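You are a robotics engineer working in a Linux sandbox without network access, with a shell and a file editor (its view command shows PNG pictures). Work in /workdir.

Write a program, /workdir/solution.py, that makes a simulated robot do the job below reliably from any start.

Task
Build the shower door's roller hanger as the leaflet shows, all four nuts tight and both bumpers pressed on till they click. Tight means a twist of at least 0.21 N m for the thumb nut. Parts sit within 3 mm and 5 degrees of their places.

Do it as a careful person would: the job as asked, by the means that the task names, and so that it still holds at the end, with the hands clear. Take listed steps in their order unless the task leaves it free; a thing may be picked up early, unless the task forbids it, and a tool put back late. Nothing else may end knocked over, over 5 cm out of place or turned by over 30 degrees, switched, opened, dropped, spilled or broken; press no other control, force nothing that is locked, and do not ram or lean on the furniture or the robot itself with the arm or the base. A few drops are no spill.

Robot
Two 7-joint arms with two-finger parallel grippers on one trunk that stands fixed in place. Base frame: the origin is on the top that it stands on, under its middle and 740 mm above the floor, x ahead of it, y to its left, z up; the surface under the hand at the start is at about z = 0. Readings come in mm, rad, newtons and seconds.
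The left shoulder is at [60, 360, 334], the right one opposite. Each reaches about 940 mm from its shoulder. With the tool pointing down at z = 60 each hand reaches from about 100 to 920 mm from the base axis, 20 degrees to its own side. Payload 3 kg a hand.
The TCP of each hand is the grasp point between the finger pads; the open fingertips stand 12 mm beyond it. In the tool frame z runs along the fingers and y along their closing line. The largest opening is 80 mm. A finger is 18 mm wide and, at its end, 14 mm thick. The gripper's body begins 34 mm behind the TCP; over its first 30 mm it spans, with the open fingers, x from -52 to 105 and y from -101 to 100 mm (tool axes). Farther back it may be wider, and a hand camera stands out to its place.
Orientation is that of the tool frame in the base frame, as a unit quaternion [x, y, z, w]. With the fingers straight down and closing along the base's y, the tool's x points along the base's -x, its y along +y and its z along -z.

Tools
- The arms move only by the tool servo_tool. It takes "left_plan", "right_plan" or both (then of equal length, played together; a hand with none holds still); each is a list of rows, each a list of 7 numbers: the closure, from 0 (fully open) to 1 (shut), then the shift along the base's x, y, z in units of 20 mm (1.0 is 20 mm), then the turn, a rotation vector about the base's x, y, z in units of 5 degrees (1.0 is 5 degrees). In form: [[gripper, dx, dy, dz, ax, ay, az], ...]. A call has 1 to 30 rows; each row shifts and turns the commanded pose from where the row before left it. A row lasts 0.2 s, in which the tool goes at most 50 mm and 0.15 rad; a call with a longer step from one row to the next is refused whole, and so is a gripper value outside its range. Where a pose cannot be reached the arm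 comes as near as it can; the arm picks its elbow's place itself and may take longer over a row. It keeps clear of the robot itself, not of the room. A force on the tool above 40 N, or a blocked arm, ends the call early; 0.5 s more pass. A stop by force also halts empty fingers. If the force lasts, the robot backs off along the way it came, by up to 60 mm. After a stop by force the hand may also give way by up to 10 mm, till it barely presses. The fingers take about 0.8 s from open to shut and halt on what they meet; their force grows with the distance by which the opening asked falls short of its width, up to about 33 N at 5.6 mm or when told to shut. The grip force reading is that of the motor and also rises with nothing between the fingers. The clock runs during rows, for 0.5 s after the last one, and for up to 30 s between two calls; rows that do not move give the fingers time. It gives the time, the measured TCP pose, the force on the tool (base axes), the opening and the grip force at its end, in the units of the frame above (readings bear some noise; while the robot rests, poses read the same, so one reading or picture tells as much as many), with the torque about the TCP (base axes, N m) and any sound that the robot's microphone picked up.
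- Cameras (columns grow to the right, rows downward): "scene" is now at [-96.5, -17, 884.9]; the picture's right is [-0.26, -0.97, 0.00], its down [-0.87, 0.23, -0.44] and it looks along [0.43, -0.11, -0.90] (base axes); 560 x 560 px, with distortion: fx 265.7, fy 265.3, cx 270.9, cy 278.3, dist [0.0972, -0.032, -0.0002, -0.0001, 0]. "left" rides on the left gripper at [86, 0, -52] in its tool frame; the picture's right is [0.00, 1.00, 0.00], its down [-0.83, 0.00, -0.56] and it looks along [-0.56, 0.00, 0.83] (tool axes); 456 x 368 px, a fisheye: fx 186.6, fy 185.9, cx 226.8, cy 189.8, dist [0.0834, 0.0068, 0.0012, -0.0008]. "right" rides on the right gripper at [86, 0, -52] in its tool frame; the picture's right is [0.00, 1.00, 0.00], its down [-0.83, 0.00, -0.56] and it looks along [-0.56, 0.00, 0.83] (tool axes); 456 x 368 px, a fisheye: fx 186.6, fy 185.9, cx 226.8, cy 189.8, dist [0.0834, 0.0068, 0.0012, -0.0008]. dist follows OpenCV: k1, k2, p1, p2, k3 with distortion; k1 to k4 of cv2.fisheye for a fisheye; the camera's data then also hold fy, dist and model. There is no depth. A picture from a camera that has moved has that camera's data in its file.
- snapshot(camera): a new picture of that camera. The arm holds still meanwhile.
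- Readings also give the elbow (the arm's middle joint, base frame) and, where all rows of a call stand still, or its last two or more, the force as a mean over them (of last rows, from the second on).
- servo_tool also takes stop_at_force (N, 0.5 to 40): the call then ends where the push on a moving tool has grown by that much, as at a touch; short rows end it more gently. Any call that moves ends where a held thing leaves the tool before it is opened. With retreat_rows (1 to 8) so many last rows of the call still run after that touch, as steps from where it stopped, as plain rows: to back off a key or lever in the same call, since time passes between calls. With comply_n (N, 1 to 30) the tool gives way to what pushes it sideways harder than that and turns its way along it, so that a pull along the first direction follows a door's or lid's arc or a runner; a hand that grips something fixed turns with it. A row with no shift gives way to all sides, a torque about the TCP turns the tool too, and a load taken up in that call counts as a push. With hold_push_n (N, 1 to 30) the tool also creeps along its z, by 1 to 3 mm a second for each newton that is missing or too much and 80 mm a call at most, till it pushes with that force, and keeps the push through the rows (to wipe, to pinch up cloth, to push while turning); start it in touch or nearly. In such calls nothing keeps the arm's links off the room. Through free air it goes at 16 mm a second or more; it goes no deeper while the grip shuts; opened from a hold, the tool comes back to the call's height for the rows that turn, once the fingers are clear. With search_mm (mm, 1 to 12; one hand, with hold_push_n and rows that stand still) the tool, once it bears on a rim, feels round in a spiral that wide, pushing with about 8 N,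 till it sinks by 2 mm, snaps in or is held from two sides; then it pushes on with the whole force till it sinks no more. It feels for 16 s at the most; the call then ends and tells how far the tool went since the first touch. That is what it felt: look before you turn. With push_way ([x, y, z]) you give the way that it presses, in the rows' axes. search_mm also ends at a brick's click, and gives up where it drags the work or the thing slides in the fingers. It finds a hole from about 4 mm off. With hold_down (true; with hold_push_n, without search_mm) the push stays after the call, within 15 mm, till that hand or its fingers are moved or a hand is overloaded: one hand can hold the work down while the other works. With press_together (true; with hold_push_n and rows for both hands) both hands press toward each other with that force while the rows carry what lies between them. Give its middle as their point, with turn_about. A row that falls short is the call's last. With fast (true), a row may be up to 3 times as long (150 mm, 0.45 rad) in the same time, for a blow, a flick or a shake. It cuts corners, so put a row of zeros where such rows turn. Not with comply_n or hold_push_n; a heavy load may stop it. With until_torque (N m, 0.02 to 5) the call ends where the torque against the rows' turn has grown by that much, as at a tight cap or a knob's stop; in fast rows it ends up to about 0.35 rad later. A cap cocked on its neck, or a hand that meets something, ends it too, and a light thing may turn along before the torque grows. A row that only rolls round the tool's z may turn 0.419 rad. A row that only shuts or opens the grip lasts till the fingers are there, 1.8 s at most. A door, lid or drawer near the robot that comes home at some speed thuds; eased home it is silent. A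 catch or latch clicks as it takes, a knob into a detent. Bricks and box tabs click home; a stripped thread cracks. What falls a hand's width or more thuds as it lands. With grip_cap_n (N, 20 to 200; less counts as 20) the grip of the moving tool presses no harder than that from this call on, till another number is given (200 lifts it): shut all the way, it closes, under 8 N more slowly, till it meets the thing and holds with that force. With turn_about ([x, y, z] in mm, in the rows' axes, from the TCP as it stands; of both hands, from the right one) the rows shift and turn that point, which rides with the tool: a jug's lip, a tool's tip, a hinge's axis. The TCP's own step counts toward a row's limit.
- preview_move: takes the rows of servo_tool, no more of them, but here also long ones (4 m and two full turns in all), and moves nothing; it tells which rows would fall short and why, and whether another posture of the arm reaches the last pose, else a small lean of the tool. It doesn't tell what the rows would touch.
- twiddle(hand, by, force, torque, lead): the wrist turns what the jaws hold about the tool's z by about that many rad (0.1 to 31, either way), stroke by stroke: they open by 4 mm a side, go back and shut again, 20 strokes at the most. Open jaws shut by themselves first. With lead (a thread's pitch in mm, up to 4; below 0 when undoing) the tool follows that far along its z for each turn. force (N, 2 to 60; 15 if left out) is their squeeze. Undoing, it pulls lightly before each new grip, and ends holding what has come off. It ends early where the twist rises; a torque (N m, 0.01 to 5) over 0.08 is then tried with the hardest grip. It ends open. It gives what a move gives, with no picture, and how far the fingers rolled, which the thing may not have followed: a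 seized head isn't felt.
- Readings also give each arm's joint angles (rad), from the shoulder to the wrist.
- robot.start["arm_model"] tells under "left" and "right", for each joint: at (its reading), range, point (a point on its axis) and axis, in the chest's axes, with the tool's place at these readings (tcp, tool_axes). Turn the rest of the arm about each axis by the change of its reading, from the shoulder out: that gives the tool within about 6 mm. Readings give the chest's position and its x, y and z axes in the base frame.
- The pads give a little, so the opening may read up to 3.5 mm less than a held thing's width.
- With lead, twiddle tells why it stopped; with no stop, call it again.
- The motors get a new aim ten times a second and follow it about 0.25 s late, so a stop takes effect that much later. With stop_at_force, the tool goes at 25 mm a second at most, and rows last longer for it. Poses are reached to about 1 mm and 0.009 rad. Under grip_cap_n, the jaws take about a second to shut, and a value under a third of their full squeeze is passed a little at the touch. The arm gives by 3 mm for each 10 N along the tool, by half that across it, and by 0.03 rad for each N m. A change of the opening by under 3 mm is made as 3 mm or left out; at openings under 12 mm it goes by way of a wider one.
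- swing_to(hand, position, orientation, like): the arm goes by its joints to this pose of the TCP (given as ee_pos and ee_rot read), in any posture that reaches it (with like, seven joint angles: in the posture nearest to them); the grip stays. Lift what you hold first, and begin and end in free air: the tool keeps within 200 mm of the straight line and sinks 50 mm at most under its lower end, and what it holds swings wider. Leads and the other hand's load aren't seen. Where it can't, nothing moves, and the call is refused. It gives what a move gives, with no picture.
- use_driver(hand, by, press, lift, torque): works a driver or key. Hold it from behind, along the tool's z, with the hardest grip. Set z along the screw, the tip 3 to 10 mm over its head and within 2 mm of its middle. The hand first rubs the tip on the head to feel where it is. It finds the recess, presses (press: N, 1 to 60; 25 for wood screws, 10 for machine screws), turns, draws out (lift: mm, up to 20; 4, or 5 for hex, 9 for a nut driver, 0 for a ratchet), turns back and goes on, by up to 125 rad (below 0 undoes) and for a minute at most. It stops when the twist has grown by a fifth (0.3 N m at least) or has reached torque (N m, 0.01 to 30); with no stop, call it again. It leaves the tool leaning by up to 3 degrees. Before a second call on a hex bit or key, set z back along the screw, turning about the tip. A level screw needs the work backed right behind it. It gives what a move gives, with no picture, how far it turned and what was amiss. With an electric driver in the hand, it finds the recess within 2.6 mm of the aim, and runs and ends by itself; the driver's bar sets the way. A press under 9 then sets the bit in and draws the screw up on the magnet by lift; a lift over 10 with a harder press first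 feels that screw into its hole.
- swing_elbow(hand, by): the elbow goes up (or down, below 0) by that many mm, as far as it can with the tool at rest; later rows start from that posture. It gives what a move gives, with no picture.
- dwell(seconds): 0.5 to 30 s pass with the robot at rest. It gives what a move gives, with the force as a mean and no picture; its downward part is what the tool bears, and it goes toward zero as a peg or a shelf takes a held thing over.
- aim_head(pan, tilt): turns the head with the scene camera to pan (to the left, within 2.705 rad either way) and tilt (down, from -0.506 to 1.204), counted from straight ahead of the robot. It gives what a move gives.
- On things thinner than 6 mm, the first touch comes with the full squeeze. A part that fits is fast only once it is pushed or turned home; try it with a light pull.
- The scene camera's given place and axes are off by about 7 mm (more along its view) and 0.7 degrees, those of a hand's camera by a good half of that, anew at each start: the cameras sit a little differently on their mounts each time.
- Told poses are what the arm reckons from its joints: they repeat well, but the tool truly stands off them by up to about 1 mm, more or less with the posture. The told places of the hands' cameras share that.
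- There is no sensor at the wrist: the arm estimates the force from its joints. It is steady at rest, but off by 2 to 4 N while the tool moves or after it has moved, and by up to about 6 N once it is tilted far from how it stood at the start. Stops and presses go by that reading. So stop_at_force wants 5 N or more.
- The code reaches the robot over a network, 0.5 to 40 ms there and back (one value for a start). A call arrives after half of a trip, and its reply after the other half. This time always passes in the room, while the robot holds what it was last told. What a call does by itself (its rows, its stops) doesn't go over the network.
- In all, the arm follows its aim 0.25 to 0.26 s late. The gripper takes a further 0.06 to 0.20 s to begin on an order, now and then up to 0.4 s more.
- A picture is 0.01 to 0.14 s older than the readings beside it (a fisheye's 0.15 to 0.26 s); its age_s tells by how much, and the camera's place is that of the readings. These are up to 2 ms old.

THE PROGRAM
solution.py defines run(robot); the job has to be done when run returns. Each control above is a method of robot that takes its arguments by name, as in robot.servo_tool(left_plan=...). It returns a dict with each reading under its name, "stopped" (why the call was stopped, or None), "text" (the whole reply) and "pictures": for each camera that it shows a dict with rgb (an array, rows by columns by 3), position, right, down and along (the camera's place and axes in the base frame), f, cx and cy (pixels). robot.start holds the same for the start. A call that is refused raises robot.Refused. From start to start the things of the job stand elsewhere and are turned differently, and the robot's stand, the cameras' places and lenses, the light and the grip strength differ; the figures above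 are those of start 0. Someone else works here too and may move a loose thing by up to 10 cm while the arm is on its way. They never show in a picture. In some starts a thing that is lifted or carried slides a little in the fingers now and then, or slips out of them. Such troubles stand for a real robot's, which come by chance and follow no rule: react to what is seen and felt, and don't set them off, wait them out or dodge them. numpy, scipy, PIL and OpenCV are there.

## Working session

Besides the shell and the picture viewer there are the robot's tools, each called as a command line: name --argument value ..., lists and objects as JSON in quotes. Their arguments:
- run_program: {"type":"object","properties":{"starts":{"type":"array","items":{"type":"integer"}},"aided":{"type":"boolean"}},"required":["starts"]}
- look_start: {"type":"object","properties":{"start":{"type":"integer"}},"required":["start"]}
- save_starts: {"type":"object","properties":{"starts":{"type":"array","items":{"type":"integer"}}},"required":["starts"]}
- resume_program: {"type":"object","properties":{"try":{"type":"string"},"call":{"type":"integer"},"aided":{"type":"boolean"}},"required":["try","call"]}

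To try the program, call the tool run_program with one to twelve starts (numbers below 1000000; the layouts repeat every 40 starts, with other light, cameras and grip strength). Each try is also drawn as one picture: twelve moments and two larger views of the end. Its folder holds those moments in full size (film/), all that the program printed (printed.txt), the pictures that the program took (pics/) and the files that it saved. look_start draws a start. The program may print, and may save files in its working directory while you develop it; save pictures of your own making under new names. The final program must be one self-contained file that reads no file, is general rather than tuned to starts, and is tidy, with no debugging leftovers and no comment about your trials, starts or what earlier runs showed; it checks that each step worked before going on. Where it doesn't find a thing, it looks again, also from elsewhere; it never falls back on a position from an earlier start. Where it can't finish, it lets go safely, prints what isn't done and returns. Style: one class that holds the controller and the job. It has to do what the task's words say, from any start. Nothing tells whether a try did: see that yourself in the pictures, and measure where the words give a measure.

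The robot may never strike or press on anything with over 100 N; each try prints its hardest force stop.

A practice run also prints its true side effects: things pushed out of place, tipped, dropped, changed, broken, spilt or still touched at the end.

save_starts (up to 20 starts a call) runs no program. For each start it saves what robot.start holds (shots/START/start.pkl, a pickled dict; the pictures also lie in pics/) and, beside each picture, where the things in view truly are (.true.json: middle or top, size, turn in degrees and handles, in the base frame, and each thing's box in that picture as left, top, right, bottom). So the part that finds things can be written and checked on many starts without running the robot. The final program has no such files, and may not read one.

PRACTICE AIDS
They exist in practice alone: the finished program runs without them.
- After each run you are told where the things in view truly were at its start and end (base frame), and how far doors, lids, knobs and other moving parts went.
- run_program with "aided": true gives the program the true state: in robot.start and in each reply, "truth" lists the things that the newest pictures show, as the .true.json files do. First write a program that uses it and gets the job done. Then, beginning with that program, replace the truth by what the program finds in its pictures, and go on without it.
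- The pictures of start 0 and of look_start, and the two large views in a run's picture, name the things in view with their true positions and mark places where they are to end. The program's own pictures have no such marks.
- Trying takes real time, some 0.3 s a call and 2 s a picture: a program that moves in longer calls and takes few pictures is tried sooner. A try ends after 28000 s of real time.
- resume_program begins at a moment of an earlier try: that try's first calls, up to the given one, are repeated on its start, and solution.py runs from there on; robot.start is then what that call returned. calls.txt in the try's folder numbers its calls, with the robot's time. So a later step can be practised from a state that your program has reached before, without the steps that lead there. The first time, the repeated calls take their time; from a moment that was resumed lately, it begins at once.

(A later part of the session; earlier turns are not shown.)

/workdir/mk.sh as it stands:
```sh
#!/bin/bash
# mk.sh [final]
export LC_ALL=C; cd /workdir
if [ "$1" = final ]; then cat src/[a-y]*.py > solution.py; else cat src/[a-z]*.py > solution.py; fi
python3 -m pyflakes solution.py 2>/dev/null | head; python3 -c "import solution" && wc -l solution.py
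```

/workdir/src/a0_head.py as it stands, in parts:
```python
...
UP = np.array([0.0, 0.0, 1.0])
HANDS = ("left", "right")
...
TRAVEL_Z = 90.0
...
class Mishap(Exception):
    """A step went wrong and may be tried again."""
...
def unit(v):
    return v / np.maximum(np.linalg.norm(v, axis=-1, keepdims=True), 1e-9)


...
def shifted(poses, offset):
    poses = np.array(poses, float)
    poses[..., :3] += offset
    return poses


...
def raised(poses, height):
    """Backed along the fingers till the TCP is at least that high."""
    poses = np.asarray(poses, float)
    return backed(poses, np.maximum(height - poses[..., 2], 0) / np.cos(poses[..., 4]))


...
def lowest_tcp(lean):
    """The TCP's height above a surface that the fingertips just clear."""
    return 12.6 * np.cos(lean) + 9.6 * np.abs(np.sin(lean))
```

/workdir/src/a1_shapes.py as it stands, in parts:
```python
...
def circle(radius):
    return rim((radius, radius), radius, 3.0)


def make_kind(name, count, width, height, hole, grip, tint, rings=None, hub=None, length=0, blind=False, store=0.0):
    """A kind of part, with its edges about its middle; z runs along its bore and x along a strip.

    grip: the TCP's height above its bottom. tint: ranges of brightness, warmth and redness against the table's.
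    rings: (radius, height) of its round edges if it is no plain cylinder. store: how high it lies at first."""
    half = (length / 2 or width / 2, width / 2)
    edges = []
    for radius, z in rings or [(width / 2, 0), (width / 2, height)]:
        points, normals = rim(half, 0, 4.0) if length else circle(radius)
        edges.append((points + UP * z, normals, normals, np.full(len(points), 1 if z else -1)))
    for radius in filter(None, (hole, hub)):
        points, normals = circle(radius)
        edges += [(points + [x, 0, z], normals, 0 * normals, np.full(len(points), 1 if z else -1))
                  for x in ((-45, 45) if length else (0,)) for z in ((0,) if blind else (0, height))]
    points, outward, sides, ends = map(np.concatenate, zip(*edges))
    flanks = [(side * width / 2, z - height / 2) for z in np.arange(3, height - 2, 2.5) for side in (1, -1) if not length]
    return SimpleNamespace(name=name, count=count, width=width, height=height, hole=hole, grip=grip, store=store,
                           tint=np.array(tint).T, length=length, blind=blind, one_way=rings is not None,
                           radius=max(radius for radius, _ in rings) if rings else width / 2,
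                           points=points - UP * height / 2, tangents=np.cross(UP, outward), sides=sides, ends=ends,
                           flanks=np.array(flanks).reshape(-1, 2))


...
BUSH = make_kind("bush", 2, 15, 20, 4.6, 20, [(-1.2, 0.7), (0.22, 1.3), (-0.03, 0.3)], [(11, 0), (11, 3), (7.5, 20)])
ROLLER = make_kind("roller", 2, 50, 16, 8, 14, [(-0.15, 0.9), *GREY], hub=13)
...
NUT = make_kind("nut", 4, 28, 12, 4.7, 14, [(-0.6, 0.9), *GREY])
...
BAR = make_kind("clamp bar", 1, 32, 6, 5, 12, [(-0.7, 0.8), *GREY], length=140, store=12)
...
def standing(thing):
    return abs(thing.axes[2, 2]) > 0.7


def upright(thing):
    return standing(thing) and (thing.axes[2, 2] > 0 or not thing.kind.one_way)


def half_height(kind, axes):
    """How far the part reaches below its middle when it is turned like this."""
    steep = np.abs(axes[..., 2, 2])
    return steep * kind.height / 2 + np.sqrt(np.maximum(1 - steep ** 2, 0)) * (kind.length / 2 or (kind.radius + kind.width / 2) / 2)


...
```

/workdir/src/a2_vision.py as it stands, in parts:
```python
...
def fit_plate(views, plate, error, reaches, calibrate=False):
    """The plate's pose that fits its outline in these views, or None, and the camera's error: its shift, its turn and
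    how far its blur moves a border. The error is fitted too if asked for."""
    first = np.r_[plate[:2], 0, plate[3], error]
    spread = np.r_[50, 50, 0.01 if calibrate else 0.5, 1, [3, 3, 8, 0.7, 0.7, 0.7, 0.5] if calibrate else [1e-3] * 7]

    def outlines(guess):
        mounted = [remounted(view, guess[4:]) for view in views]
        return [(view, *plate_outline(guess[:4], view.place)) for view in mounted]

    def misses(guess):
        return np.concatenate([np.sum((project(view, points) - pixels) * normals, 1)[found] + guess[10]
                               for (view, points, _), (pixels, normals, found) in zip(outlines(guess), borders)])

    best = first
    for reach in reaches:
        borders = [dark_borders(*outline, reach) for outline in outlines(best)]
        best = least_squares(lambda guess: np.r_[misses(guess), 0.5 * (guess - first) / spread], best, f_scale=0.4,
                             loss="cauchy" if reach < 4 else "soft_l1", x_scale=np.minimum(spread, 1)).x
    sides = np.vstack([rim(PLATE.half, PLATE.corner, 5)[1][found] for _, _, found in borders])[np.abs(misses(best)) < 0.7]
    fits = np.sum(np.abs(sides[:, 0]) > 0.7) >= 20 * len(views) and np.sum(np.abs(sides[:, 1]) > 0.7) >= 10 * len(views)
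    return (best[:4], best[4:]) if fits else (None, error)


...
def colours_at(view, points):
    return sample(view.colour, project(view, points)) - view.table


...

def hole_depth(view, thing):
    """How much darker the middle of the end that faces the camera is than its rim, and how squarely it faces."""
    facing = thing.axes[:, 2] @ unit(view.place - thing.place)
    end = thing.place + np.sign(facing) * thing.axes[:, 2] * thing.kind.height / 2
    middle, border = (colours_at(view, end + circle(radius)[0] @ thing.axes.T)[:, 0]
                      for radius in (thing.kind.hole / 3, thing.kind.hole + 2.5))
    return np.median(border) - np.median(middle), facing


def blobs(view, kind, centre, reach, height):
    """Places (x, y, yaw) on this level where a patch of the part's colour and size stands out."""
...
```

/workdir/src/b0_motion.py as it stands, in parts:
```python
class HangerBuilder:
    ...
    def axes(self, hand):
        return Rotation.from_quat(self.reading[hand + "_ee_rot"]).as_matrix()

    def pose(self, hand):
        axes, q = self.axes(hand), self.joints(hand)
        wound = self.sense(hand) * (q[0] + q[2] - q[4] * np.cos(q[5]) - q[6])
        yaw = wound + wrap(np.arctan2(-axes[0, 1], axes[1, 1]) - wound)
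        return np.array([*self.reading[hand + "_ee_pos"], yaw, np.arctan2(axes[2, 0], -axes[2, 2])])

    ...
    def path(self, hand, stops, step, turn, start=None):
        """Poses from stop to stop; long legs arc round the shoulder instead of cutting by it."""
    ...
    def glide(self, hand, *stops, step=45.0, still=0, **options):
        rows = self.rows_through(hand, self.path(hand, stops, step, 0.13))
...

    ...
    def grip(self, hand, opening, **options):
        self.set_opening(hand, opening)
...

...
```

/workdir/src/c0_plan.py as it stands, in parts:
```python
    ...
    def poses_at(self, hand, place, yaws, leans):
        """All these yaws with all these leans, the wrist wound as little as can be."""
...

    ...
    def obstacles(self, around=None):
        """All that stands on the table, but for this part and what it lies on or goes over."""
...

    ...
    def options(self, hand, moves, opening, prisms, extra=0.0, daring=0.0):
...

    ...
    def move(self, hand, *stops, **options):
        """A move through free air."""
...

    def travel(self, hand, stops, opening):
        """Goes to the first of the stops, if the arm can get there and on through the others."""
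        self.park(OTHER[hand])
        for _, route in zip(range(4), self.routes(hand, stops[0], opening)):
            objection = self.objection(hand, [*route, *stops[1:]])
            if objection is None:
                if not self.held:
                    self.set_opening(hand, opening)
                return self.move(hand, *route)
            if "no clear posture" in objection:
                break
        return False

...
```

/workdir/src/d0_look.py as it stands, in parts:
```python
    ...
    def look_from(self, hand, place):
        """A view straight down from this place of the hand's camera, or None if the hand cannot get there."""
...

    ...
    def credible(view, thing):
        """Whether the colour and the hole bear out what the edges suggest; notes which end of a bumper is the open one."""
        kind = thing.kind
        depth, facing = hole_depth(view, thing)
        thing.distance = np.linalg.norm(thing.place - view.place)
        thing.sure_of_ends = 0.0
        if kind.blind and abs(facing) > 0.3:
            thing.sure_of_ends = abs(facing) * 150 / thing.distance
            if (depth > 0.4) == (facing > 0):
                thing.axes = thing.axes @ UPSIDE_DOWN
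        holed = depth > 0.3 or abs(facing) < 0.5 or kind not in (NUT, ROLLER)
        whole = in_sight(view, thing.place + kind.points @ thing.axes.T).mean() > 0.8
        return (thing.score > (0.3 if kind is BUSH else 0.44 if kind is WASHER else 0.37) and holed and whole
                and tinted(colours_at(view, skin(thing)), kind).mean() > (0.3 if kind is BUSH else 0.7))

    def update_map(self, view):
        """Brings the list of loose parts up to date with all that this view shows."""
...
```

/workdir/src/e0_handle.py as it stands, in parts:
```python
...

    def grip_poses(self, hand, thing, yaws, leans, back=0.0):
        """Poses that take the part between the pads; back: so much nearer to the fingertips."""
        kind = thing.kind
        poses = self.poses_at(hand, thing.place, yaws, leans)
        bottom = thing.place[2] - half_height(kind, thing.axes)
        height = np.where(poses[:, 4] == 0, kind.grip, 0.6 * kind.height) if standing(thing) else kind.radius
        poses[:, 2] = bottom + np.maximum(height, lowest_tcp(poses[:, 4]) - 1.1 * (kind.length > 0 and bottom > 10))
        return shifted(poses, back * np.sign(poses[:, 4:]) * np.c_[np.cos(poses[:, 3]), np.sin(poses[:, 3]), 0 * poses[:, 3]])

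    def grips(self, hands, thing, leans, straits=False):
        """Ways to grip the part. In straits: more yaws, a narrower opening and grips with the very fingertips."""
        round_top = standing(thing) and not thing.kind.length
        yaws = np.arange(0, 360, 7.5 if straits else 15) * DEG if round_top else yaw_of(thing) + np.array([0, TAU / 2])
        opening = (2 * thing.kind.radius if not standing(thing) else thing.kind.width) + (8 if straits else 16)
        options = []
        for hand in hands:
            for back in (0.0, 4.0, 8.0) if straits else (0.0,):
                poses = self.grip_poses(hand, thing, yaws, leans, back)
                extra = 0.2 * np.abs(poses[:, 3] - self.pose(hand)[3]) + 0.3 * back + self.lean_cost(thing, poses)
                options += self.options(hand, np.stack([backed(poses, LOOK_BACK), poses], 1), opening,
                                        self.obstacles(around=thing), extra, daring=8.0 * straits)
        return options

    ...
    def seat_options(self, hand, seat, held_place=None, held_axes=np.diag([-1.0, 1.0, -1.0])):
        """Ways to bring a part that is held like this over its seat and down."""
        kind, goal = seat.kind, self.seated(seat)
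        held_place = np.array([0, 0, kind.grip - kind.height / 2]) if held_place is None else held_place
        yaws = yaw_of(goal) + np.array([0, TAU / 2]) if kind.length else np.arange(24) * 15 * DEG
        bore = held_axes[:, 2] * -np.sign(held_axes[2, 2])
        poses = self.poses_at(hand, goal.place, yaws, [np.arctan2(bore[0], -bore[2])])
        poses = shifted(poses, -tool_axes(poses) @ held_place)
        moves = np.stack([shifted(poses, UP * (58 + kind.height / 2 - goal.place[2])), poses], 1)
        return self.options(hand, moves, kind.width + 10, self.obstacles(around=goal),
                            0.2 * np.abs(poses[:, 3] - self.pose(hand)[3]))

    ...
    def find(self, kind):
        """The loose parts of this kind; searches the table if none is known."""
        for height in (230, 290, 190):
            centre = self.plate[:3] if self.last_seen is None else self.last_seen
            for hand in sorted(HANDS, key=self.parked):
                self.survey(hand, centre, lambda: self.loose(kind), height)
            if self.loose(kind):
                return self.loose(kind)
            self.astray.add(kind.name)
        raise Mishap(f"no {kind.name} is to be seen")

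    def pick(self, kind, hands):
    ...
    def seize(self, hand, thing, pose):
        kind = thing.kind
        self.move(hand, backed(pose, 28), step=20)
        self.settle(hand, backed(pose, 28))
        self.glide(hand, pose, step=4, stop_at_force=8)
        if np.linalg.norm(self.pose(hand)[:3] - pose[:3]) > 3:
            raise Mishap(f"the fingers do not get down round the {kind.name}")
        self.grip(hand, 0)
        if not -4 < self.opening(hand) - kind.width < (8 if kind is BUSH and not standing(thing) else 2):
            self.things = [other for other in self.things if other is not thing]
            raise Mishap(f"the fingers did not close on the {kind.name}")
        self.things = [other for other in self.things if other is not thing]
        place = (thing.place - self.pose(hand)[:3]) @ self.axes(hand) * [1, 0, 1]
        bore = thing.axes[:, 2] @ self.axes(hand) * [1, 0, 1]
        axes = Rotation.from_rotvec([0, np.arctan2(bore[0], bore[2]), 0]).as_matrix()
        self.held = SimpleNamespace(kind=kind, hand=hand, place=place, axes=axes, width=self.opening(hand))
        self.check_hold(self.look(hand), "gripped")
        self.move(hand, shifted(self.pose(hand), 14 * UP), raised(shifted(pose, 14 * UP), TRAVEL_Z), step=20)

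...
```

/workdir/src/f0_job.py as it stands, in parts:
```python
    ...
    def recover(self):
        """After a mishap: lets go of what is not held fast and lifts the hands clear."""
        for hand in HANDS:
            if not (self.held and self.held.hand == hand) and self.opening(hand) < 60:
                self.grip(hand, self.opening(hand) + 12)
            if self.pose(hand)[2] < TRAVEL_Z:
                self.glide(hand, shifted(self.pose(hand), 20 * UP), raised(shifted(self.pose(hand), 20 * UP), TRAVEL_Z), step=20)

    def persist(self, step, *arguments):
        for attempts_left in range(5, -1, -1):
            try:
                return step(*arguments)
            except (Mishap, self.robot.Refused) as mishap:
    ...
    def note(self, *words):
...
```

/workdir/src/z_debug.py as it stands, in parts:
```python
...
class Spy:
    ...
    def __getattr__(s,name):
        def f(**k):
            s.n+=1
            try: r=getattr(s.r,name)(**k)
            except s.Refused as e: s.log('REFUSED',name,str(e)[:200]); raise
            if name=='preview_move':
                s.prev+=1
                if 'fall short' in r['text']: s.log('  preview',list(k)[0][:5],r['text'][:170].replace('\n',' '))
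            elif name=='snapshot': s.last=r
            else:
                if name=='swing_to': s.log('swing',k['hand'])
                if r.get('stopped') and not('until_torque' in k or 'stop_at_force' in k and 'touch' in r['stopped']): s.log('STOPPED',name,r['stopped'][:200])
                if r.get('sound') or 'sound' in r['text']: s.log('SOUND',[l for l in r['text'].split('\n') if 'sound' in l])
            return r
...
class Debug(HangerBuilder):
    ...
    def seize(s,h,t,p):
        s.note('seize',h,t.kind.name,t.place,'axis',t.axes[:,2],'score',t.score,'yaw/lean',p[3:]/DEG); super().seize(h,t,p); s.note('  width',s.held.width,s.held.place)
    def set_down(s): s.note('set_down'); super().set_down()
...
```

```bash
cd /workdir; head -40 runs/015_start0/log.txt | cut -c1-200; echo; grep -v map runs/015_start1/log.txt | head -40| cut -c1-200; echo; grep -v map runs/015_start2/log.txt | head -12| cut -c1-200
```

```text
17 #14 cal left [-1.26  0.27  2.55 -0.01  0.2  -0.16 -0.03] [329.82 -49.96  -0.     0.  ]
22 #18   v4 map [318.  81. 258.] gas0 cla0 rol2 was2 bus1 sle1 nut2 bum1 cpu 1.04
27 #22   v5 map [ 79.  78. 258.] gas0 cla0 rol2 was2 bus1 sle1 nut2 bum1 cpu 0.86
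33 #26   v6 map [479. 399. 258.] gas0 cla0 rol2 was2 bus2 sle2 nut2 bum1 cpu 0.88
38 #30   v7 map [241. 478. 258.] gas0 cla1 rol2 was2 bus2 sle2 nut2 bum1 cpu 0.78
43 #33 swing left
66 #45 cal right [ 1.23 -3.21 -3.11 -0.64 -0.41 -0.13 -0.09] [330.   -49.66   0.     0.  ]
70 #49   v11 map [321. -84. 264.] gas0 cla2 rol2 was2 bus2 sle2 nut2 bum2 cpu 1.14
75 #53   v12 map [ 397. -402.  262.] gas1 cla3 rol2 was2 bus2 sle2 nut4 bum2 cpu 1.05
75 #53 ===== left bush (axle stud)
83 #57   v13 map [400. 195. 118.] gas1 cla3 rol2 was2 bus2 sle2 nut4 bum2 cpu 0.3
83 #57 seize right bush [465.23 258.28  10.  ] axis [0. 0. 1.] score 0.51 yaw/lean [45.  0.]
90 #64   v14 seize in hand: truth-belief (tool) [ 1.14 -0.81 -0.01] tilt 0
92 #65   width 13.9 [ 0.24 -0.    9.4 ]
95 #69   v15 hover in hand: truth-belief (tool) [ 1.26 -0.47 -0.6 ] tilt 0
98 #74 STOPPED servo_tool stopped in row 14 (right hand): the force on the tool changed by as much as was asked; the commanded pose now lies on the row's line, as far along as the tool got
102 #74 lower left bush (axle stud) 0 0 0.27 36.0
105 #78 sits left bush (axle stud) 0.4 [-0.36 -0.07  0.  ] 0.69
105 #78 ===== right bush (axle stud)
109 #82   v17 map [302.  -9. 119.] gas1 cla3 rol2 was2 bus1 sle2 nut4 bum2 cpu 0.29
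109 #82 seize right bush [235.9   58.05  10.  ] axis [0. 0. 1.] score 0.5 yaw/lean [135.   0.]
117 #90   v18 seize in hand: truth-belief (tool) [1.45 0.12 0.  ] tilt 0
118 #91   width 14.1 [-0.04  0.   10.2 ]
122 #95   v19 hover in hand: truth-belief (tool) [ 0.54 -0.34  0.3 ] tilt 0
125 #100 STOPPED servo_tool stopped in row 14 (right hand): the force on the tool changed by as much as was asked; the commanded pose now lies on the row's line, as far along as the tool got
129 #100 lower right bush (axle stud) 0 0 -0.2 36.0
132 #104 sits right bush (axle stud) 0.4 [-0.36  0.14  0.  ] 0.62
132 #104 ===== left roller (axle stud)
136 #108   v21 map [420.  92. 112.] gas1 cla3 rol2 was2 bus0 sle2 nut4 bum2 cpu 0.27
136 #108 seize right roller [422.93 183.38   8.  ] axis [0. 0. 1.] score 0.61 yaw/lean [90.  0.]
144 #116   v22 seize in hand: truth-belief (tool) [ 0.38 -0.09 -0.  ] tilt 0
146 #117   width 49.4 [0.33 0.   6.4 ]
148 #121   v23 hover in hand: truth-belief (tool) [ 0.07  0.27 -0.2 ] tilt 0
151 #125   v24 look_from in hand: truth-belief (tool) [ 0.43  0.09 -0.05] tilt 20
154 #129   v25 hover in hand: truth-belief (tool) [ 1.19 -0.27 -0.2 ] tilt 0
157 #133   v26 look_from in hand: truth-belief (tool) [ 0.24 -0.31 -0.03] tilt 20
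160 #137   v27 hover in hand: truth-belief (tool) [0.05 0.02 0.4 ] tilt 0
163 #141   v28 look_from in hand: truth-belief (tool) [ 0.57 -0.42 -0.34] tilt 20
163 #141 MISHAP the hanger plate is not where it was seen
163 #141 ===== left roller (axle stud)

22 #15 cal left [-0.56  1.16 -6.44 -0.66  0.25  0.15 -0.04] [329.74  99.71  -0.    -0.  ]
61 #42 swing left
88 #54 cal right [ 3.88  3.73  5.78 -0.33 -0.22  0.08 -0.32] [330.71 100.34  -0.    -0.01]
93 #58 ===== left bush (axle stud)
107 #65 seize left bush [380.28 536.55  10.  ] axis [0. 0. 1.] score 0.49 yaw/lean [90.  0.]
112 #70   v15 seize in hand: truth-belief (tool) [ 0.55  0.36 -0.  ] tilt 0
113 #71   width 14.0 [ 0.18  0.   10.2 ]
113 #73 STOPPED servo_tool stopped in row 6 (left hand): the held thing left the tool; the commanded pose is now the measured one
115 #73 MISHAP the bush slipped out of the fingers
116 #74 ===== left bush (axle stud)
132 #81 seize right bush [279.49 411.02  10.  ] axis [0. 0. 1.] score 0.63 yaw/lean [-45.  30.]
137 #84 MISHAP the fingers did not close on the bush
140 #87 ===== left bush (axle stud)
167 #106 seize left bush [278.22 411.67  10.  ] axis [0. 0. 1.] score 0.57 yaw/lean [ 0. 42.]
173 #111   v21 seize in hand: truth-belief (tool) [-4.92  0.32 -4.5 ] tilt 3
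174 #112   width 14.1 [-4.82 -0.    5.22]
174 #112 set_down
180 #116   v22 set_down in hand: truth-belief (tool) [-4.87  0.46 -4.94] tilt 3
191 #126 seize left bush [439.86 -88.3   10.  ] axis [0. 0. 1.] score 0.51 yaw/lean [-90.   0.]
199 #134   v25 seize in hand: truth-belief (tool) [1.3  0.14 0.  ] tilt 0
201 #135   width 13.9 [-1.02  0.   10.1 ]
204 #139   v26 hover in hand: truth-belief (tool) [ 0.75  0.5  -0.2 ] tilt 0
205 #141 STOPPED servo_tool stopped in row 14 (left hand): the force on the tool changed by as much as was asked; the commanded pose now lies on the row's line, as far along as the tool got
209 #141 lower left bush (axle stud) 0 0 -0.38 36.0
212 #145 sits left bush (axle stud) 0.36 [ 0.   -0.07  0.  ] 0.69
212 #145 ===== right bush (axle stud)
266 #177 swing left
359 #212 MISHAP no bush can be reached
359 #212 ===== right bush (axle stud)
359 #212 MISHAP no bush can be reached
359 #212 ===== right bush (axle stud)
359 #212 MISHAP no bush can be reached
359 #212 ===== right bush (axle stud)
359 #212 MISHAP no bush can be reached
359 #212 ===== right bush (axle stud)
359 #212 MISHAP no bush can be reached
359 #212 ===== right bush (axle stud)
359 #212 MISHAP no bush can be reached

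19 #14 cal left [-1.9  -0.38  5.64 -1.52  0.33  0.54 -0.03] [330.48  50.26   0.    -0.  ]
53 #37 swing left
73 #49 cal right [-0.04 -0.61 -2.97  0.   -0.52 -0.24 -0.21] [329.27  49.55   0.     0.  ]
78 #53 ===== left bush (axle stud)
93 #60 seize left bush [310.32 454.18  10.  ] axis [0. 0. 1.] score 0.58 yaw/lean [45. 42.]
101 #66 MISHAP the fingers did not close on the bush
103 #68 ===== left bush (axle stud)
111 #76 seize left bush [175.62 494.19  10.  ] axis [0. 0. 1.] score 0.58 yaw/lean [15. 42.]
118 #82 MISHAP the fingers did not close on the bush
120 #84 ===== left bush (axle stud)
128 #92 seize left bush [311.04 454.1   10.  ] axis [0. 0. 1.] score 0.56 yaw/lean [-15.  42.]
135 #98 MISHAP the fingers did not close on the bush
```

```bash
cd /workdir; ls runs/015_start1 | tr '\n' ' '; python3 tmp/m.py tmp/a.png 4 1 runs/015_start1/v01[5-9]* runs/015_start1/v02[0-1]* runs/015_start1/v02[789]* runs/015_start0/v02[35]*; sed -n 68,76p runs/015_start1/calls.txt | cut -c1-200
```

```text
calls.txt film film.png log.txt pics printed.txt solution.py v001_calibrate.pkl v002_calibrate.pkl v003_calibrate.pkl v004_look_from.pkl v005_look_from.pkl v006_look_from.pkl v007_look_from.pkl v008_look_from.pkl v009_look_from.pkl v010_calibrate.pkl v011_calibrate.pkl v012_calibrate.pkl v013_look_from.pkl v014_pick.pkl v015_seize.pkl v016_pick.pkl v017_look_from.pkl v018_pick.pkl v019_pick.pkl v020_pick.pkl v021_seize.pkl v022_set_down.pkl v023_set_down.pkl v024_pick.pkl v025_seize.pkl v026_hover.pkl v027_mount.pkl v028_look_from.pkl v029_look_from.pkl v030_look_from.pkl v031_look_from.pkl v032_look_from.pkl v033_look_from.pkl v034_look_from.pkl v035_look_from.pkl v036_look_from.pkl v037_look_from.pkl v038_look_from.pkl v039_look_from.pkl v040_look_from.pkl 68 110.8 s servo_tool
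69 111.8 s dwell
70 111.9 s snapshot
71 113.2 s servo_tool
72 113.3 s preview_move
73 114.9 s servo_tool
74 115.8 s servo_tool
75 116.2 s preview_move
76 120.9 s servo_tool
```

View /workdir/tmp/a.png

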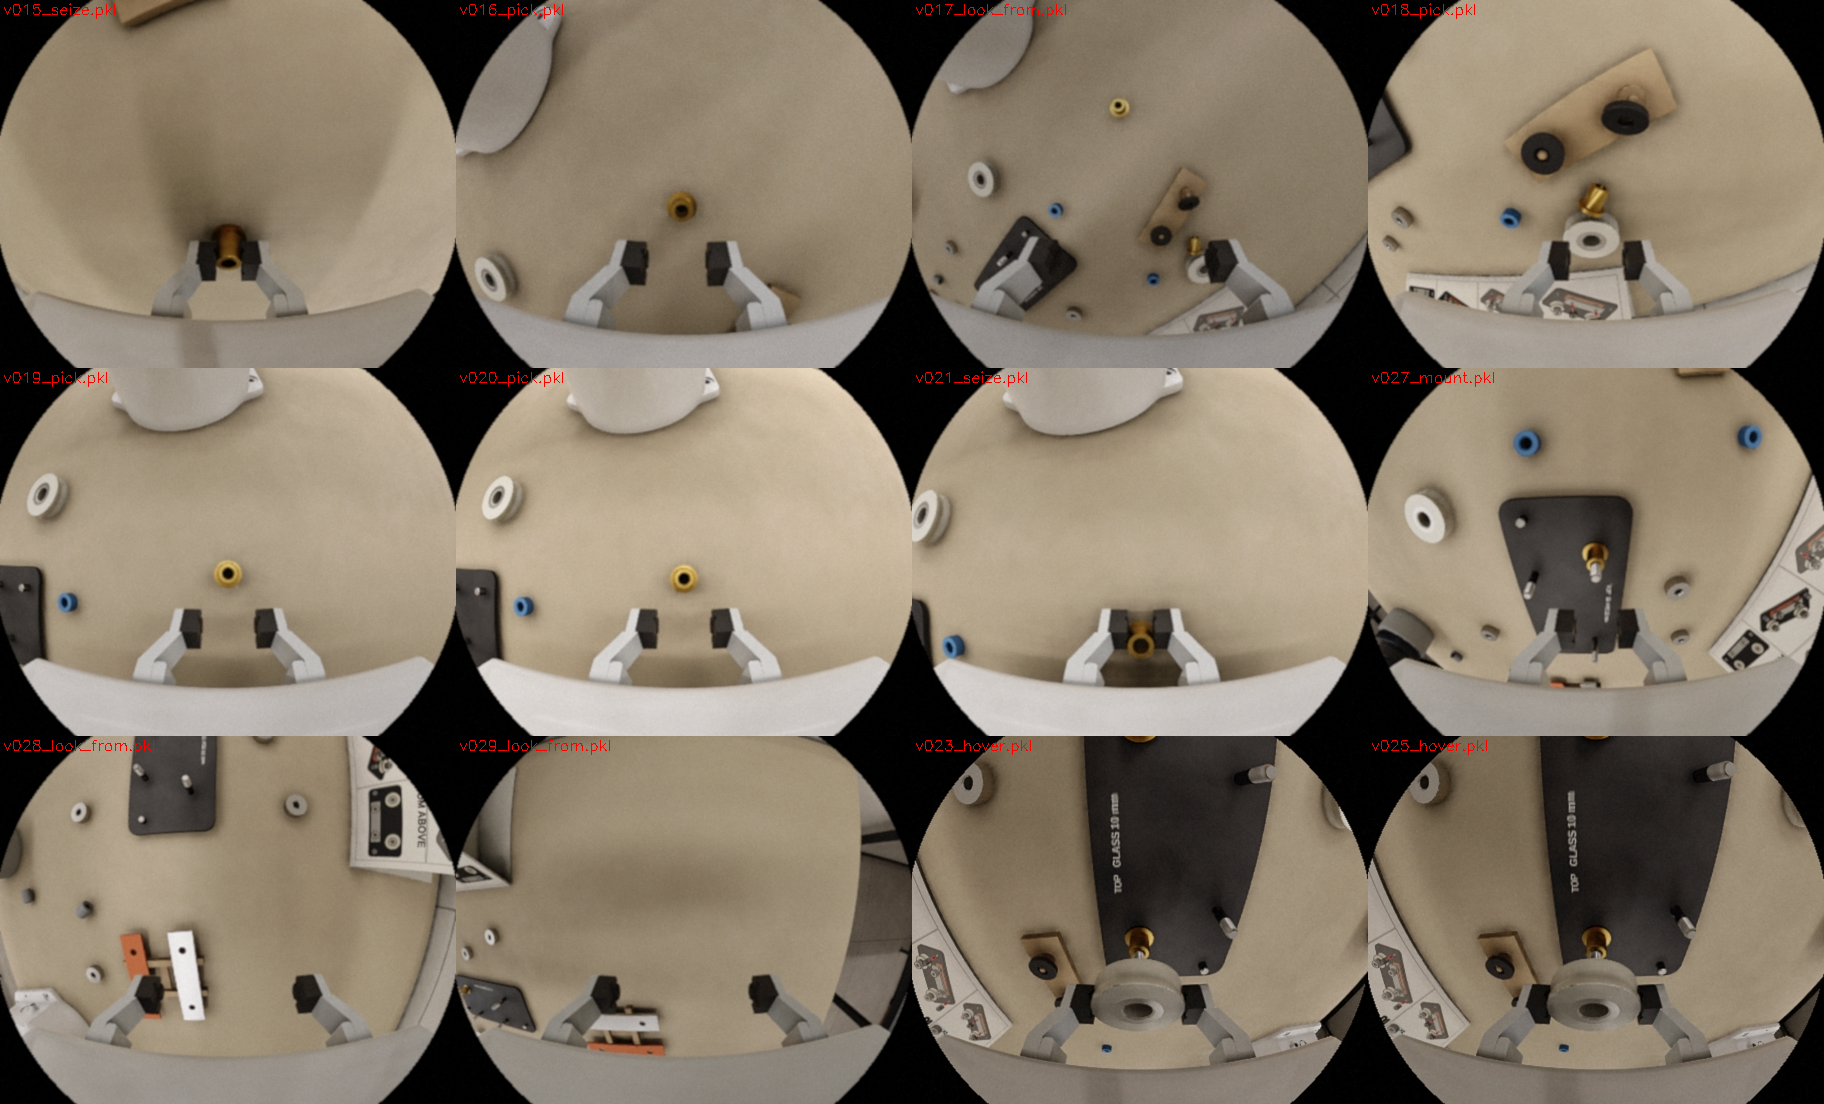

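```bash
cd /workdir; cat > tmp/ed.py <<'EOF'
import glob
def rep(old,new,count=1):
    fs=[f for f in sorted(glob.glob('/workdir/src/*.py')) if old in open(f).read()]
    assert len(fs)==1,(len(fs),old[:80]); s=open(fs[0]).read(); assert count==0 or s.count(old)==count,(s.count(old),old[:80])
    open(fs[0],'w').write(s.replace(old,new))
def func(name,new):
    """replace a whole def (method or function), with its decorator"""
    import re
    hit=[]
    for f in sorted(glob.glob('/workdir/src/[a-y]*.py')):
        s=open(f).read(); m=re.search(r'^(( *)@staticmethod\n)?( *)def '+name+r'\(',s,re.M)
        if m: hit.append((f,s,m))
    assert len(hit)==1,(name,len(hit)); f,s,m=hit[0]; ind=len(m.group(3))
    lines=s[m.end():].split('\n'); n=1
    while n<len(lines) and (not lines[n].strip() or len(lines[n])-len(lines[n].lstrip())>ind): n+=1
    while not lines[n-1].strip(): n-=1
    rest='\n'.join(lines[n:])
    open(f,'w').write(s[:m.start()]+(new.strip('\n')+'\n'+rest if new.strip() else rest.lstrip('\n')))
EOF
python3 - <<'EOF'
import sys; sys.path.insert(0,'tmp')
from ed import *
rep("np.sum(np.abs(sides[:, 1]) > 0.7) >= 10 * len(views)","np.sum(np.abs(sides[:, 1]) > 0.7) >= 6 * len(views)")
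func('grip_poses','''
    def grip_poses(self, hand, thing, yaws, leans, back=0.0):
        """Poses that take the part between the pads; back: so much nearer to the fingertips."""
        kind = thing.kind
        flange = kind is BUSH and upright(thing)
        past_flange = 8 * thing.axes[:, 2] * (kind is BUSH and not standing(thing))
        poses = self.poses_at(hand, thing.place + past_flange, yaws, leans)
        bottom = thing.place[2] - half_height(kind, thing.axes)
        height = np.where(poses[:, 4] == 0, kind.grip, 0.6 * kind.height) if standing(thing) else kind.radius
        poses[:, 2] = bottom + np.maximum(height, lowest_tcp(poses[:, 4]) + 3.5 * flange - 1.1 * (kind.length > 0 and bottom > 10))
        return shifted(poses, back * np.sign(poses[:, 4:]) * np.c_[np.cos(poses[:, 3]), np.sin(poses[:, 3]), 0 * poses[:, 3]])
''')
rep("opening = (2 * thing.kind.radius if not standing(thing) else thing.kind.width) + (8 if straits else 16)","opening = (thing.kind.width if upright(thing) else 2 * thing.kind.radius) + (8 if straits else 16)")
rep("(8 if kind is BUSH and not standing(thing) else 2)","(8 if kind is BUSH and not upright(thing) else 2)")
rep('''        moves = np.stack([shifted(poses, UP * (58 + kind.height / 2 - goal.place[2])), poses], 1)
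        return self.options(hand, moves, kind.width + 10, self.obstacles(around=goal),
                            0.2 * np.abs(poses[:, 3] - self.pose(hand)[3]))''','''        moves = np.stack([shifted(poses, UP * (TRAVEL_Z - poses[:, 2:3])), poses], 1)
        hides_end = np.maximum(np.sin(poses[:, 3] - self.plate[3]) * np.sign(seat.middle[1]) - 0.3, 0)
        return self.options(hand, moves, kind.width + 10, self.obstacles(around=goal),
                            5 * hides_end + 0.2 * np.abs(poses[:, 3] - self.pose(hand)[3]))''')
rep("                return self.move(hand, *route)\n","                return self.move(hand, *route, step=25.0 if self.held else 45.0)\n")
func('hole_depth','''
def hole_depth(view, thing):
    """How much darker the hole in the end that faces the camera is than its border, and how squarely that end faces."""
    kind = thing.kind
    facing = thing.axes[:, 2] @ unit(view.place - thing.place)
    holes = thing.place + np.array([[x, 0, np.sign(facing) * kind.height / 2] for x in kind.holes_at]) @ thing.axes.T
    middle, border = (colours_at(view, holes[:, None] + circle(radius)[0] @ thing.axes.T)[..., 0]
                      for radius in (kind.hole / 3, kind.hole + 2.5))
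    return np.max(np.median(border, 1) - np.median(middle, 1)), facing
''')
rep("for x in ((-45, 45) if length else (0,)) for z","for x in holes_at for z")
rep("    edges = []\n    for radius, z in rings","    holes_at = (-45, 45) if length else (0,)\n    edges = []\n    for radius, z in rings")
rep("blind=blind, one_way","holes_at=holes_at, blind=blind, one_way")
rep("kind not in (NUT, ROLLER)","kind not in (NUT, ROLLER, BAR)")
rep('''            if self.pose(hand)[2] < TRAVEL_Z:
                self.glide(hand, shifted(self.pose(hand), 20 * UP), raised(shifted(self.pose(hand), 20 * UP), TRAVEL_Z), step=20)
''','''            if self.pose(hand)[2] < TRAVEL_Z:
                self.glide(hand, shifted(self.pose(hand), 20 * UP), raised(shifted(self.pose(hand), 20 * UP), TRAVEL_Z), step=20)
        if self.last_seen is not None and not self.held:
            view = self.look_from(min(HANDS, key=self.parked), np.r_[self.last_seen[:2], 220])
            if view:
                self.update_map(view)
''')
rep('''            self.things = [other for other in self.things if other is not thing]
            raise Mishap(f"the fingers did not close on the {kind.name}")
        self.things = [other for other in self.things if other is not thing]
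''','''            self.astray.add(kind.name)
            raise Mishap(f"the fingers did not close on the {kind.name}")
''')
rep('''        self.grip(hand, 0)
        if not -4''','''        self.grip(hand, 0)
        self.things = [other for other in self.things if other is not thing]
        if not -4''')
rep("or 'stop_at_force' in k and 'touch' in r['stopped'])","or 'stop_at_force' in k and 'as was asked' in r['stopped'])")
rep("s.note('  width',s.held.width,s.held.place)","s.note('  lifted; width',s.held.width,s.held.place)")
rep("s.log('STOPPED',name,r['stopped'][:200])","s.log('STOPPED',name,r['stopped'][:200],'t',r['t'],r['left_ee_pos'],r['right_ee_pos'])")
EOF
./mk.sh
```

```text
1427 solution.py
```

run_program --starts '[0,2,3,7]' --aided true

```text
start 0: the program ran to its end; ended at 1179 s after 863 calls; force stops 4, the hardest at 55 N; side effects: dh plate tipped; picture: runs/016_start0/film.png
truly, at the start (base frame, mm): gasket strip middle [325.0, -281.0, 14.0], turned -91.0 degrees; clamp bar middle [395.0, -283.0, 15.0], turned -91.0 degrees; axle bush middle [465.0, 257.0, 10.0], turned -117.0 degrees; door roller middle [423.0, 183.0, 8.0], turned 113.0 degrees; thick washer middle [435.0, 107.0, 21.0], turned -84.0 degrees; pane sleeve middle [414.0, 282.0, 5.0], turned 167.0 degrees; axle bush middle [237.0, 57.0, 10.0], turned -16.0 degrees; door roller middle [197.0, -107.0, 8.0], turned 2.0 degrees; thick washer middle [441.0, 47.0, 21.0], turned -84.0 degrees; pane sleeve middle [268.0, 146.0, 5.0], turned -109.0 degrees; thumb nut middle [327.0, -389.0, 6.0], turned 104.0 degrees; thumb nut middle [465.0, -104.0, 6.0], turned -98.0 degrees; end bumper middle [201.0, -277.0, 9.0], turned 81.0 degrees; thumb nut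 middle [206.0, -469.0, 6.0], turned 0.0 degrees; thumb nut middle [110.0, -103.0, 6.0], turned -27.0 degrees; end bumper middle [234.0, -221.0, 9.0], turned 51.0 degrees
truly, at the end (base frame, mm): door roller middle [538.0, 61.0, 25.0], turned 47.0 degrees; thumb nut middle [538.0, 62.0, 6.0], turned -128.0 degrees; end bumper middle [201.0, -277.0, 9.0], turned 81.0 degrees; end bumper middle [599.0, 33.0, 25.0], turned 40.0 degrees; hanger plate middle [496.0, 0.0, 23.0], turned -145.0 degrees; peg block middle [430.0, 95.0, 12.0], turned -89.0 degrees; leaflet middle [704.0, -7.0, 133.0], turned -90.0 degrees; plate rest middle [360.0, -282.0, 6.0], turned -91.0 degrees
Trouble: the left bumper did not click.
Trouble: the hanger plate is not to be seen.
Trouble: the left arm was stopped on its way.
Trouble: the left arm was stopped on its way.
Trouble: the left arm was stopped on its way.
Trouble: the left arm was stopped on its way.
Not done: left bumper, right bumper.
Traceback (most recent call last):
  File "solution.py", line 1425, in run
    try: b.build()
         ~~~~~~~^^
  File "solution.py", line 1369, in build
    self.park(hand)
    ~~~~~~~~~^^^^^^
  File "solution.py", line 772, in park
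    self.move(hand, *(route or [shifted(self.pose(hand), UP * max(0, 320 - self.pose(hand)[2]))]))
    ~~~~~~~~~^^^^^^^^^^^^^^^^^^^^^^^^^^^^^^^^^^^^^^^^^^^^^^^^^^^^^^^^^^^^^^^^^^^^^^^^^^^^^^^^^^^^^
  File "solution.py", line 715, in move
    if self.glide(hand, *stops, **options)["stopped"]:
       ~~~~~~~~~~^^^^^^^^^^^^^^^^^^^^^^^^^
  File "solution.py", line 523, in glide
    return self.play(hand, rows + [self.row(hand)] * still, **options)
           ~~~~~~~~~^^^^^^^^^^^^^^^^^^^^^^^^^^^^^^^^^^^^^^^^^^^^^^^^^^
  File "solution.py", line 494, in play
    reply = self.call("servo_tool", **{hand + "_plan": rows[first:first + 30]}, **options)
  File "solution.py", line 465, in call
    raise Mishap(f"the {held.kind.name} slipped out of the fingers")
<run_path>.Mishap: the bumper slipped out of the fingers
t 1179.0 calls 863 previews 68 looks 93 cpu 44

start 2: the program ran to its end; ended at 606 s after 465 calls; force stops 0; side effects: none; picture: runs/016_start2/film.png
truly, at the start (base frame, mm): gasket strip middle [326.0, -278.0, 14.0], turned -77.0 degrees; clamp bar middle [395.0, -262.0, 15.0], turned -77.0 degrees; axle bush middle [236.0, 424.0, 10.0], turned 21.0 degrees; door roller middle [424.0, 232.0, 8.0], turned 129.0 degrees; thick washer middle [360.0, 364.0, 21.0], turned -53.0 degrees; pane sleeve middle [92.0, 208.0, 5.0], turned 115.0 degrees; axle bush middle [311.0, 454.0, 10.0], turned -43.0 degrees; door roller middle [153.0, 130.0, 8.0], turned 79.0 degrees; thick washer middle [397.0, 316.0, 21.0], turned -53.0 degrees; thumb nut middle [167.0, -123.0, 6.0], turned -59.0 degrees; thumb nut middle [319.0, -128.0, 6.0], turned 107.0 degrees; end bumper middle [198.0, -252.0, 9.0], turned 143.0 degrees; thumb nut middle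 [430.0, -121.0, 6.0], turned 176.0 degrees; thumb nut middle [455.0, 48.0, 6.0], turned -35.0 degrees; end bumper middle [222.0, -180.0, 9.0], turned 19.0 degrees; leaflet middle [621.0, 127.0, 133.0], turned -88.0 degrees
truly, at the end (base frame, mm): gasket strip middle [326.0, -278.0, 14.0], turned -77.0 degrees; clamp bar middle [395.0, -262.0, 15.0], turned -77.0 degrees; axle bush middle [241.0, 238.0, 10.0], turned -98.0 degrees; door roller middle [424.0, 232.0, 8.0], turned 129.0 degrees; thick washer middle [360.0, 364.0, 21.0], turned -53.0 degrees; axle bush middle [356.0, 120.0, 18.0], turned -178.0 degrees; door roller middle [153.0, 130.0, 8.0], turned 79.0 degrees; thick washer middle [397.0, 316.0, 21.0], turned -53.0 degrees; pane sleeve middle [191.0, 50.0, 5.0], turned 91.0 degrees; thumb nut middle [167.0, -123.0, 6.0], turned -59.0 degrees; thumb nut middle [319.0, -128.0, 6.0], turned 107.0 degrees; end bumper middle [198.0, -252.0, 9.0], turned 143.0 degrees; thumb nut middle [430.0, -121.0, 6.0], turned 176.0 degrees; thumb nut middle [455.0, 48.0, 6.0], turned -35.0 degrees; end bumper middle [222.0, -180.0, 9.0], turned 19.0 degrees
Trouble: the bush slipped out of the fingers.
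Trouble: the bush slipped out of the fingers.
Trouble: the bush is not where it was seen.
Trouble: the bush is not where it was seen.
Trouble: the bush is not where it was seen.
Trouble: the bush is not where it was seen.
Trouble: the bush is not where it was seen.
Not done: right bush (axle stud), left roller (axle stud), right roller (axle stud), left washer (axle stud), right washer (axle stud), left nut (axle stud), right nut (axle stud), gasket (clamp studs), left sleeve (clamp studs), right sleeve (clamp studs), clamp bar (clamp studs), left nut (clamp studs), right nut (clamp studs), left bumper, right bumper.
t 606.0 calls 465 previews 94 looks 99 cpu 88

start 3: the program ran to its end; ended at 860 s after 485 calls; force stops 1, the hardest at 46 N; side effects: none; picture: runs/016_start3/film.png
truly, at the start (base frame, mm): gasket strip middle [344.0, -148.0, 14.0], turned -118.0 degrees; clamp bar middle [406.0, -181.0, 15.0], turned -118.0 degrees; axle bush middle [383.0, 274.0, 10.0], turned 143.0 degrees; door roller middle [75.0, 85.0, 8.0], turned 134.0 degrees; thick washer middle [264.0, 388.0, 21.0], turned -58.0 degrees; pane sleeve middle [413.0, 498.0, 5.0], turned -76.0 degrees; axle bush middle [170.0, 136.0, 10.0], turned -73.0 degrees; door roller middle [317.0, 573.0, 8.0], turned 54.0 degrees; thick washer middle [295.0, 337.0, 21.0], turned -58.0 degrees; pane sleeve middle [202.0, 248.0, 5.0], turned 145.0 degrees; thumb nut middle [254.0, -90.0, 6.0], turned -7.0 degrees; thumb nut middle [156.0, 29.0, 6.0], turned -71.0 degrees; end bumper middle [449.0, -77.0, 9.0], turned -94.0 degrees; thumb nut middle [261.0, -242.0, 6.0], turned 71.0 degrees; thumb nut middle [396.0, 50.0, 6.0], turned -119.0 degrees; end bumper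 middle [120.0, -68.0, 9.0], turned -96.0 degrees
truly, at the end (base frame, mm): gasket strip middle [339.0, -151.0, 14.0], turned -120.0 degrees; clamp bar middle [396.0, -182.0, 15.0], turned -102.0 degrees; axle bush middle [306.0, 170.0, 18.0], turned -156.0 degrees; door roller middle [75.0, 85.0, 8.0], turned 134.0 degrees; thick washer middle [264.0, 388.0, 21.0], turned -58.0 degrees; pane sleeve middle [413.0, 498.0, 5.0], turned -76.0 degrees; axle bush middle [306.0, 30.0, 18.0], turned -88.0 degrees; door roller middle [306.0, 171.0, 19.0], turned -45.0 degrees; thick washer middle [295.0, 337.0, 21.0], turned -58.0 degrees; pane sleeve middle [202.0, 248.0, 5.0], turned 145.0 degrees; thumb nut middle [254.0, -90.0, 6.0], turned -7.0 degrees; thumb nut middle [156.0, 29.0, 6.0], turned -71.0 degrees; end bumper middle [382.0, -73.0, 9.0], turned -166.0 degrees; thumb nut middle [261.0, -242.0, 6.0], turned 71.0 degrees; thumb nut middle [396.0, 50.0, 6.0], turned -119.0 degrees; end bumper middle [120.0, -68.0, 9.0], turned -96.0 degrees
Trouble: the right arm was stopped on its way.
Trouble: the roller slipped out of the fingers.
Trouble: the roller is not where it was seen.
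Trouble: the roller is not where it was seen.
Trouble: the roller is not where it was seen.
Trouble: the roller is not where it was seen.
Trouble: the roller is not where it was seen.
Trouble: the roller is not where it was seen.
Not done: right roller (axle stud), left washer (axle stud), right washer (axle stud), left nut (axle stud), right nut (axle stud), gasket (clamp studs), left sleeve (clamp studs), right sleeve (clamp studs), clamp bar (clamp studs), left nut (clamp studs), right nut (clamp studs), left bumper, right bumper.
t 859.9 calls 485 previews 99 looks 99 cpu 92

start 7: the program ran to its end; ended at 708 s after 552 calls; force stops 0; side effects: dh clamp nut0 is still touched; picture: runs/016_start7/film.png
truly, at the start (base frame, mm): gasket strip middle [301.0, -252.0, 14.0], turned -116.0 degrees; clamp bar middle [364.0, -282.0, 15.0], turned -116.0 degrees; axle bush middle [383.0, 231.0, 10.0], turned 94.0 degrees; door roller middle [208.0, 240.0, 8.0], turned 73.0 degrees; thick washer middle [477.0, 292.0, 21.0], turned -66.0 degrees; pane sleeve middle [168.0, 115.0, 5.0], turned 43.0 degrees; axle bush middle [469.0, 382.0, 10.0], turned 58.0 degrees; door roller middle [447.0, 95.0, 8.0], turned 35.0 degrees; thick washer middle [502.0, 237.0, 21.0], turned -66.0 degrees; pane sleeve middle [421.0, 311.0, 5.0], turned 32.0 degrees; thumb nut middle [451.0, 6.0, 6.0], turned 77.0 degrees; thumb nut middle [510.0, -155.0, 6.0], turned 120.0 degrees; end bumper middle [194.0, -190.0, 9.0], turned -177.0 degrees; thumb nut middle [140.0, -227.0, 6.0], turned 163.0 degrees; thumb nut middle [522.0, -63.0, 6.0], turned -81.0 degrees; end bumper middle [83.0, -213.0, 9.0], turned -42.0 degrees
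truly, at the end (base frame, mm): gasket strip middle [301.0, -252.0, 14.0], turned -116.0 degrees; clamp bar middle [364.0, -282.0, 15.0], turned -116.0 degrees; axle bush middle [358.0, 129.0, 18.0], turned 166.0 degrees; door roller middle [350.0, -9.0, 19.0], turned 52.0 degrees; pane sleeve middle [168.0, 115.0, 5.0], turned 43.0 degrees; axle bush middle [350.0, -10.0, 18.0], turned -103.0 degrees; door roller middle [358.0, 129.0, 19.0], turned 9.0 degrees; thick washer middle [350.0, -10.0, 31.0], turned -3.0 degrees; pane sleeve middle [421.0, 311.0, 5.0], turned 32.0 degrees; thumb nut middle [358.0, 130.0, 39.0], turned 23.0 degrees; thumb nut middle [61.0, -840.0, 294.0], turned 22.0 degrees; end bumper middle [194.0, -190.0, 9.0], turned -177.0 degrees; thumb nut middle [140.0, -227.0, 6.0], turned 163.0 degrees; thumb nut middle [522.0, -63.0, 6.0], turned -81.0 degrees; end bumper middle [83.0, -213.0, 9.0], turned -42.0 degrees
Trouble: the bush slipped out of the fingers.
Trouble: the left nut (axle stud) does not tighten.
Trouble: the nut slipped out of the fingers.
Trouble: the left nut (axle stud) does not go on.
Trouble: the left nut (axle stud) does not go on.
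Trouble: the left nut (axle stud) does not go on.
Trouble: the left nut (axle stud) does not go on.
Not done: left nut (axle stud), right nut (axle stud), gasket (clamp studs), left sleeve (clamp studs), right sleeve (clamp studs), clamp bar (clamp studs), left nut (clamp studs), right nut (clamp studs), left bumper, right bumper.
t 708.1 calls 552 previews 45 looks 53 cpu 37
```

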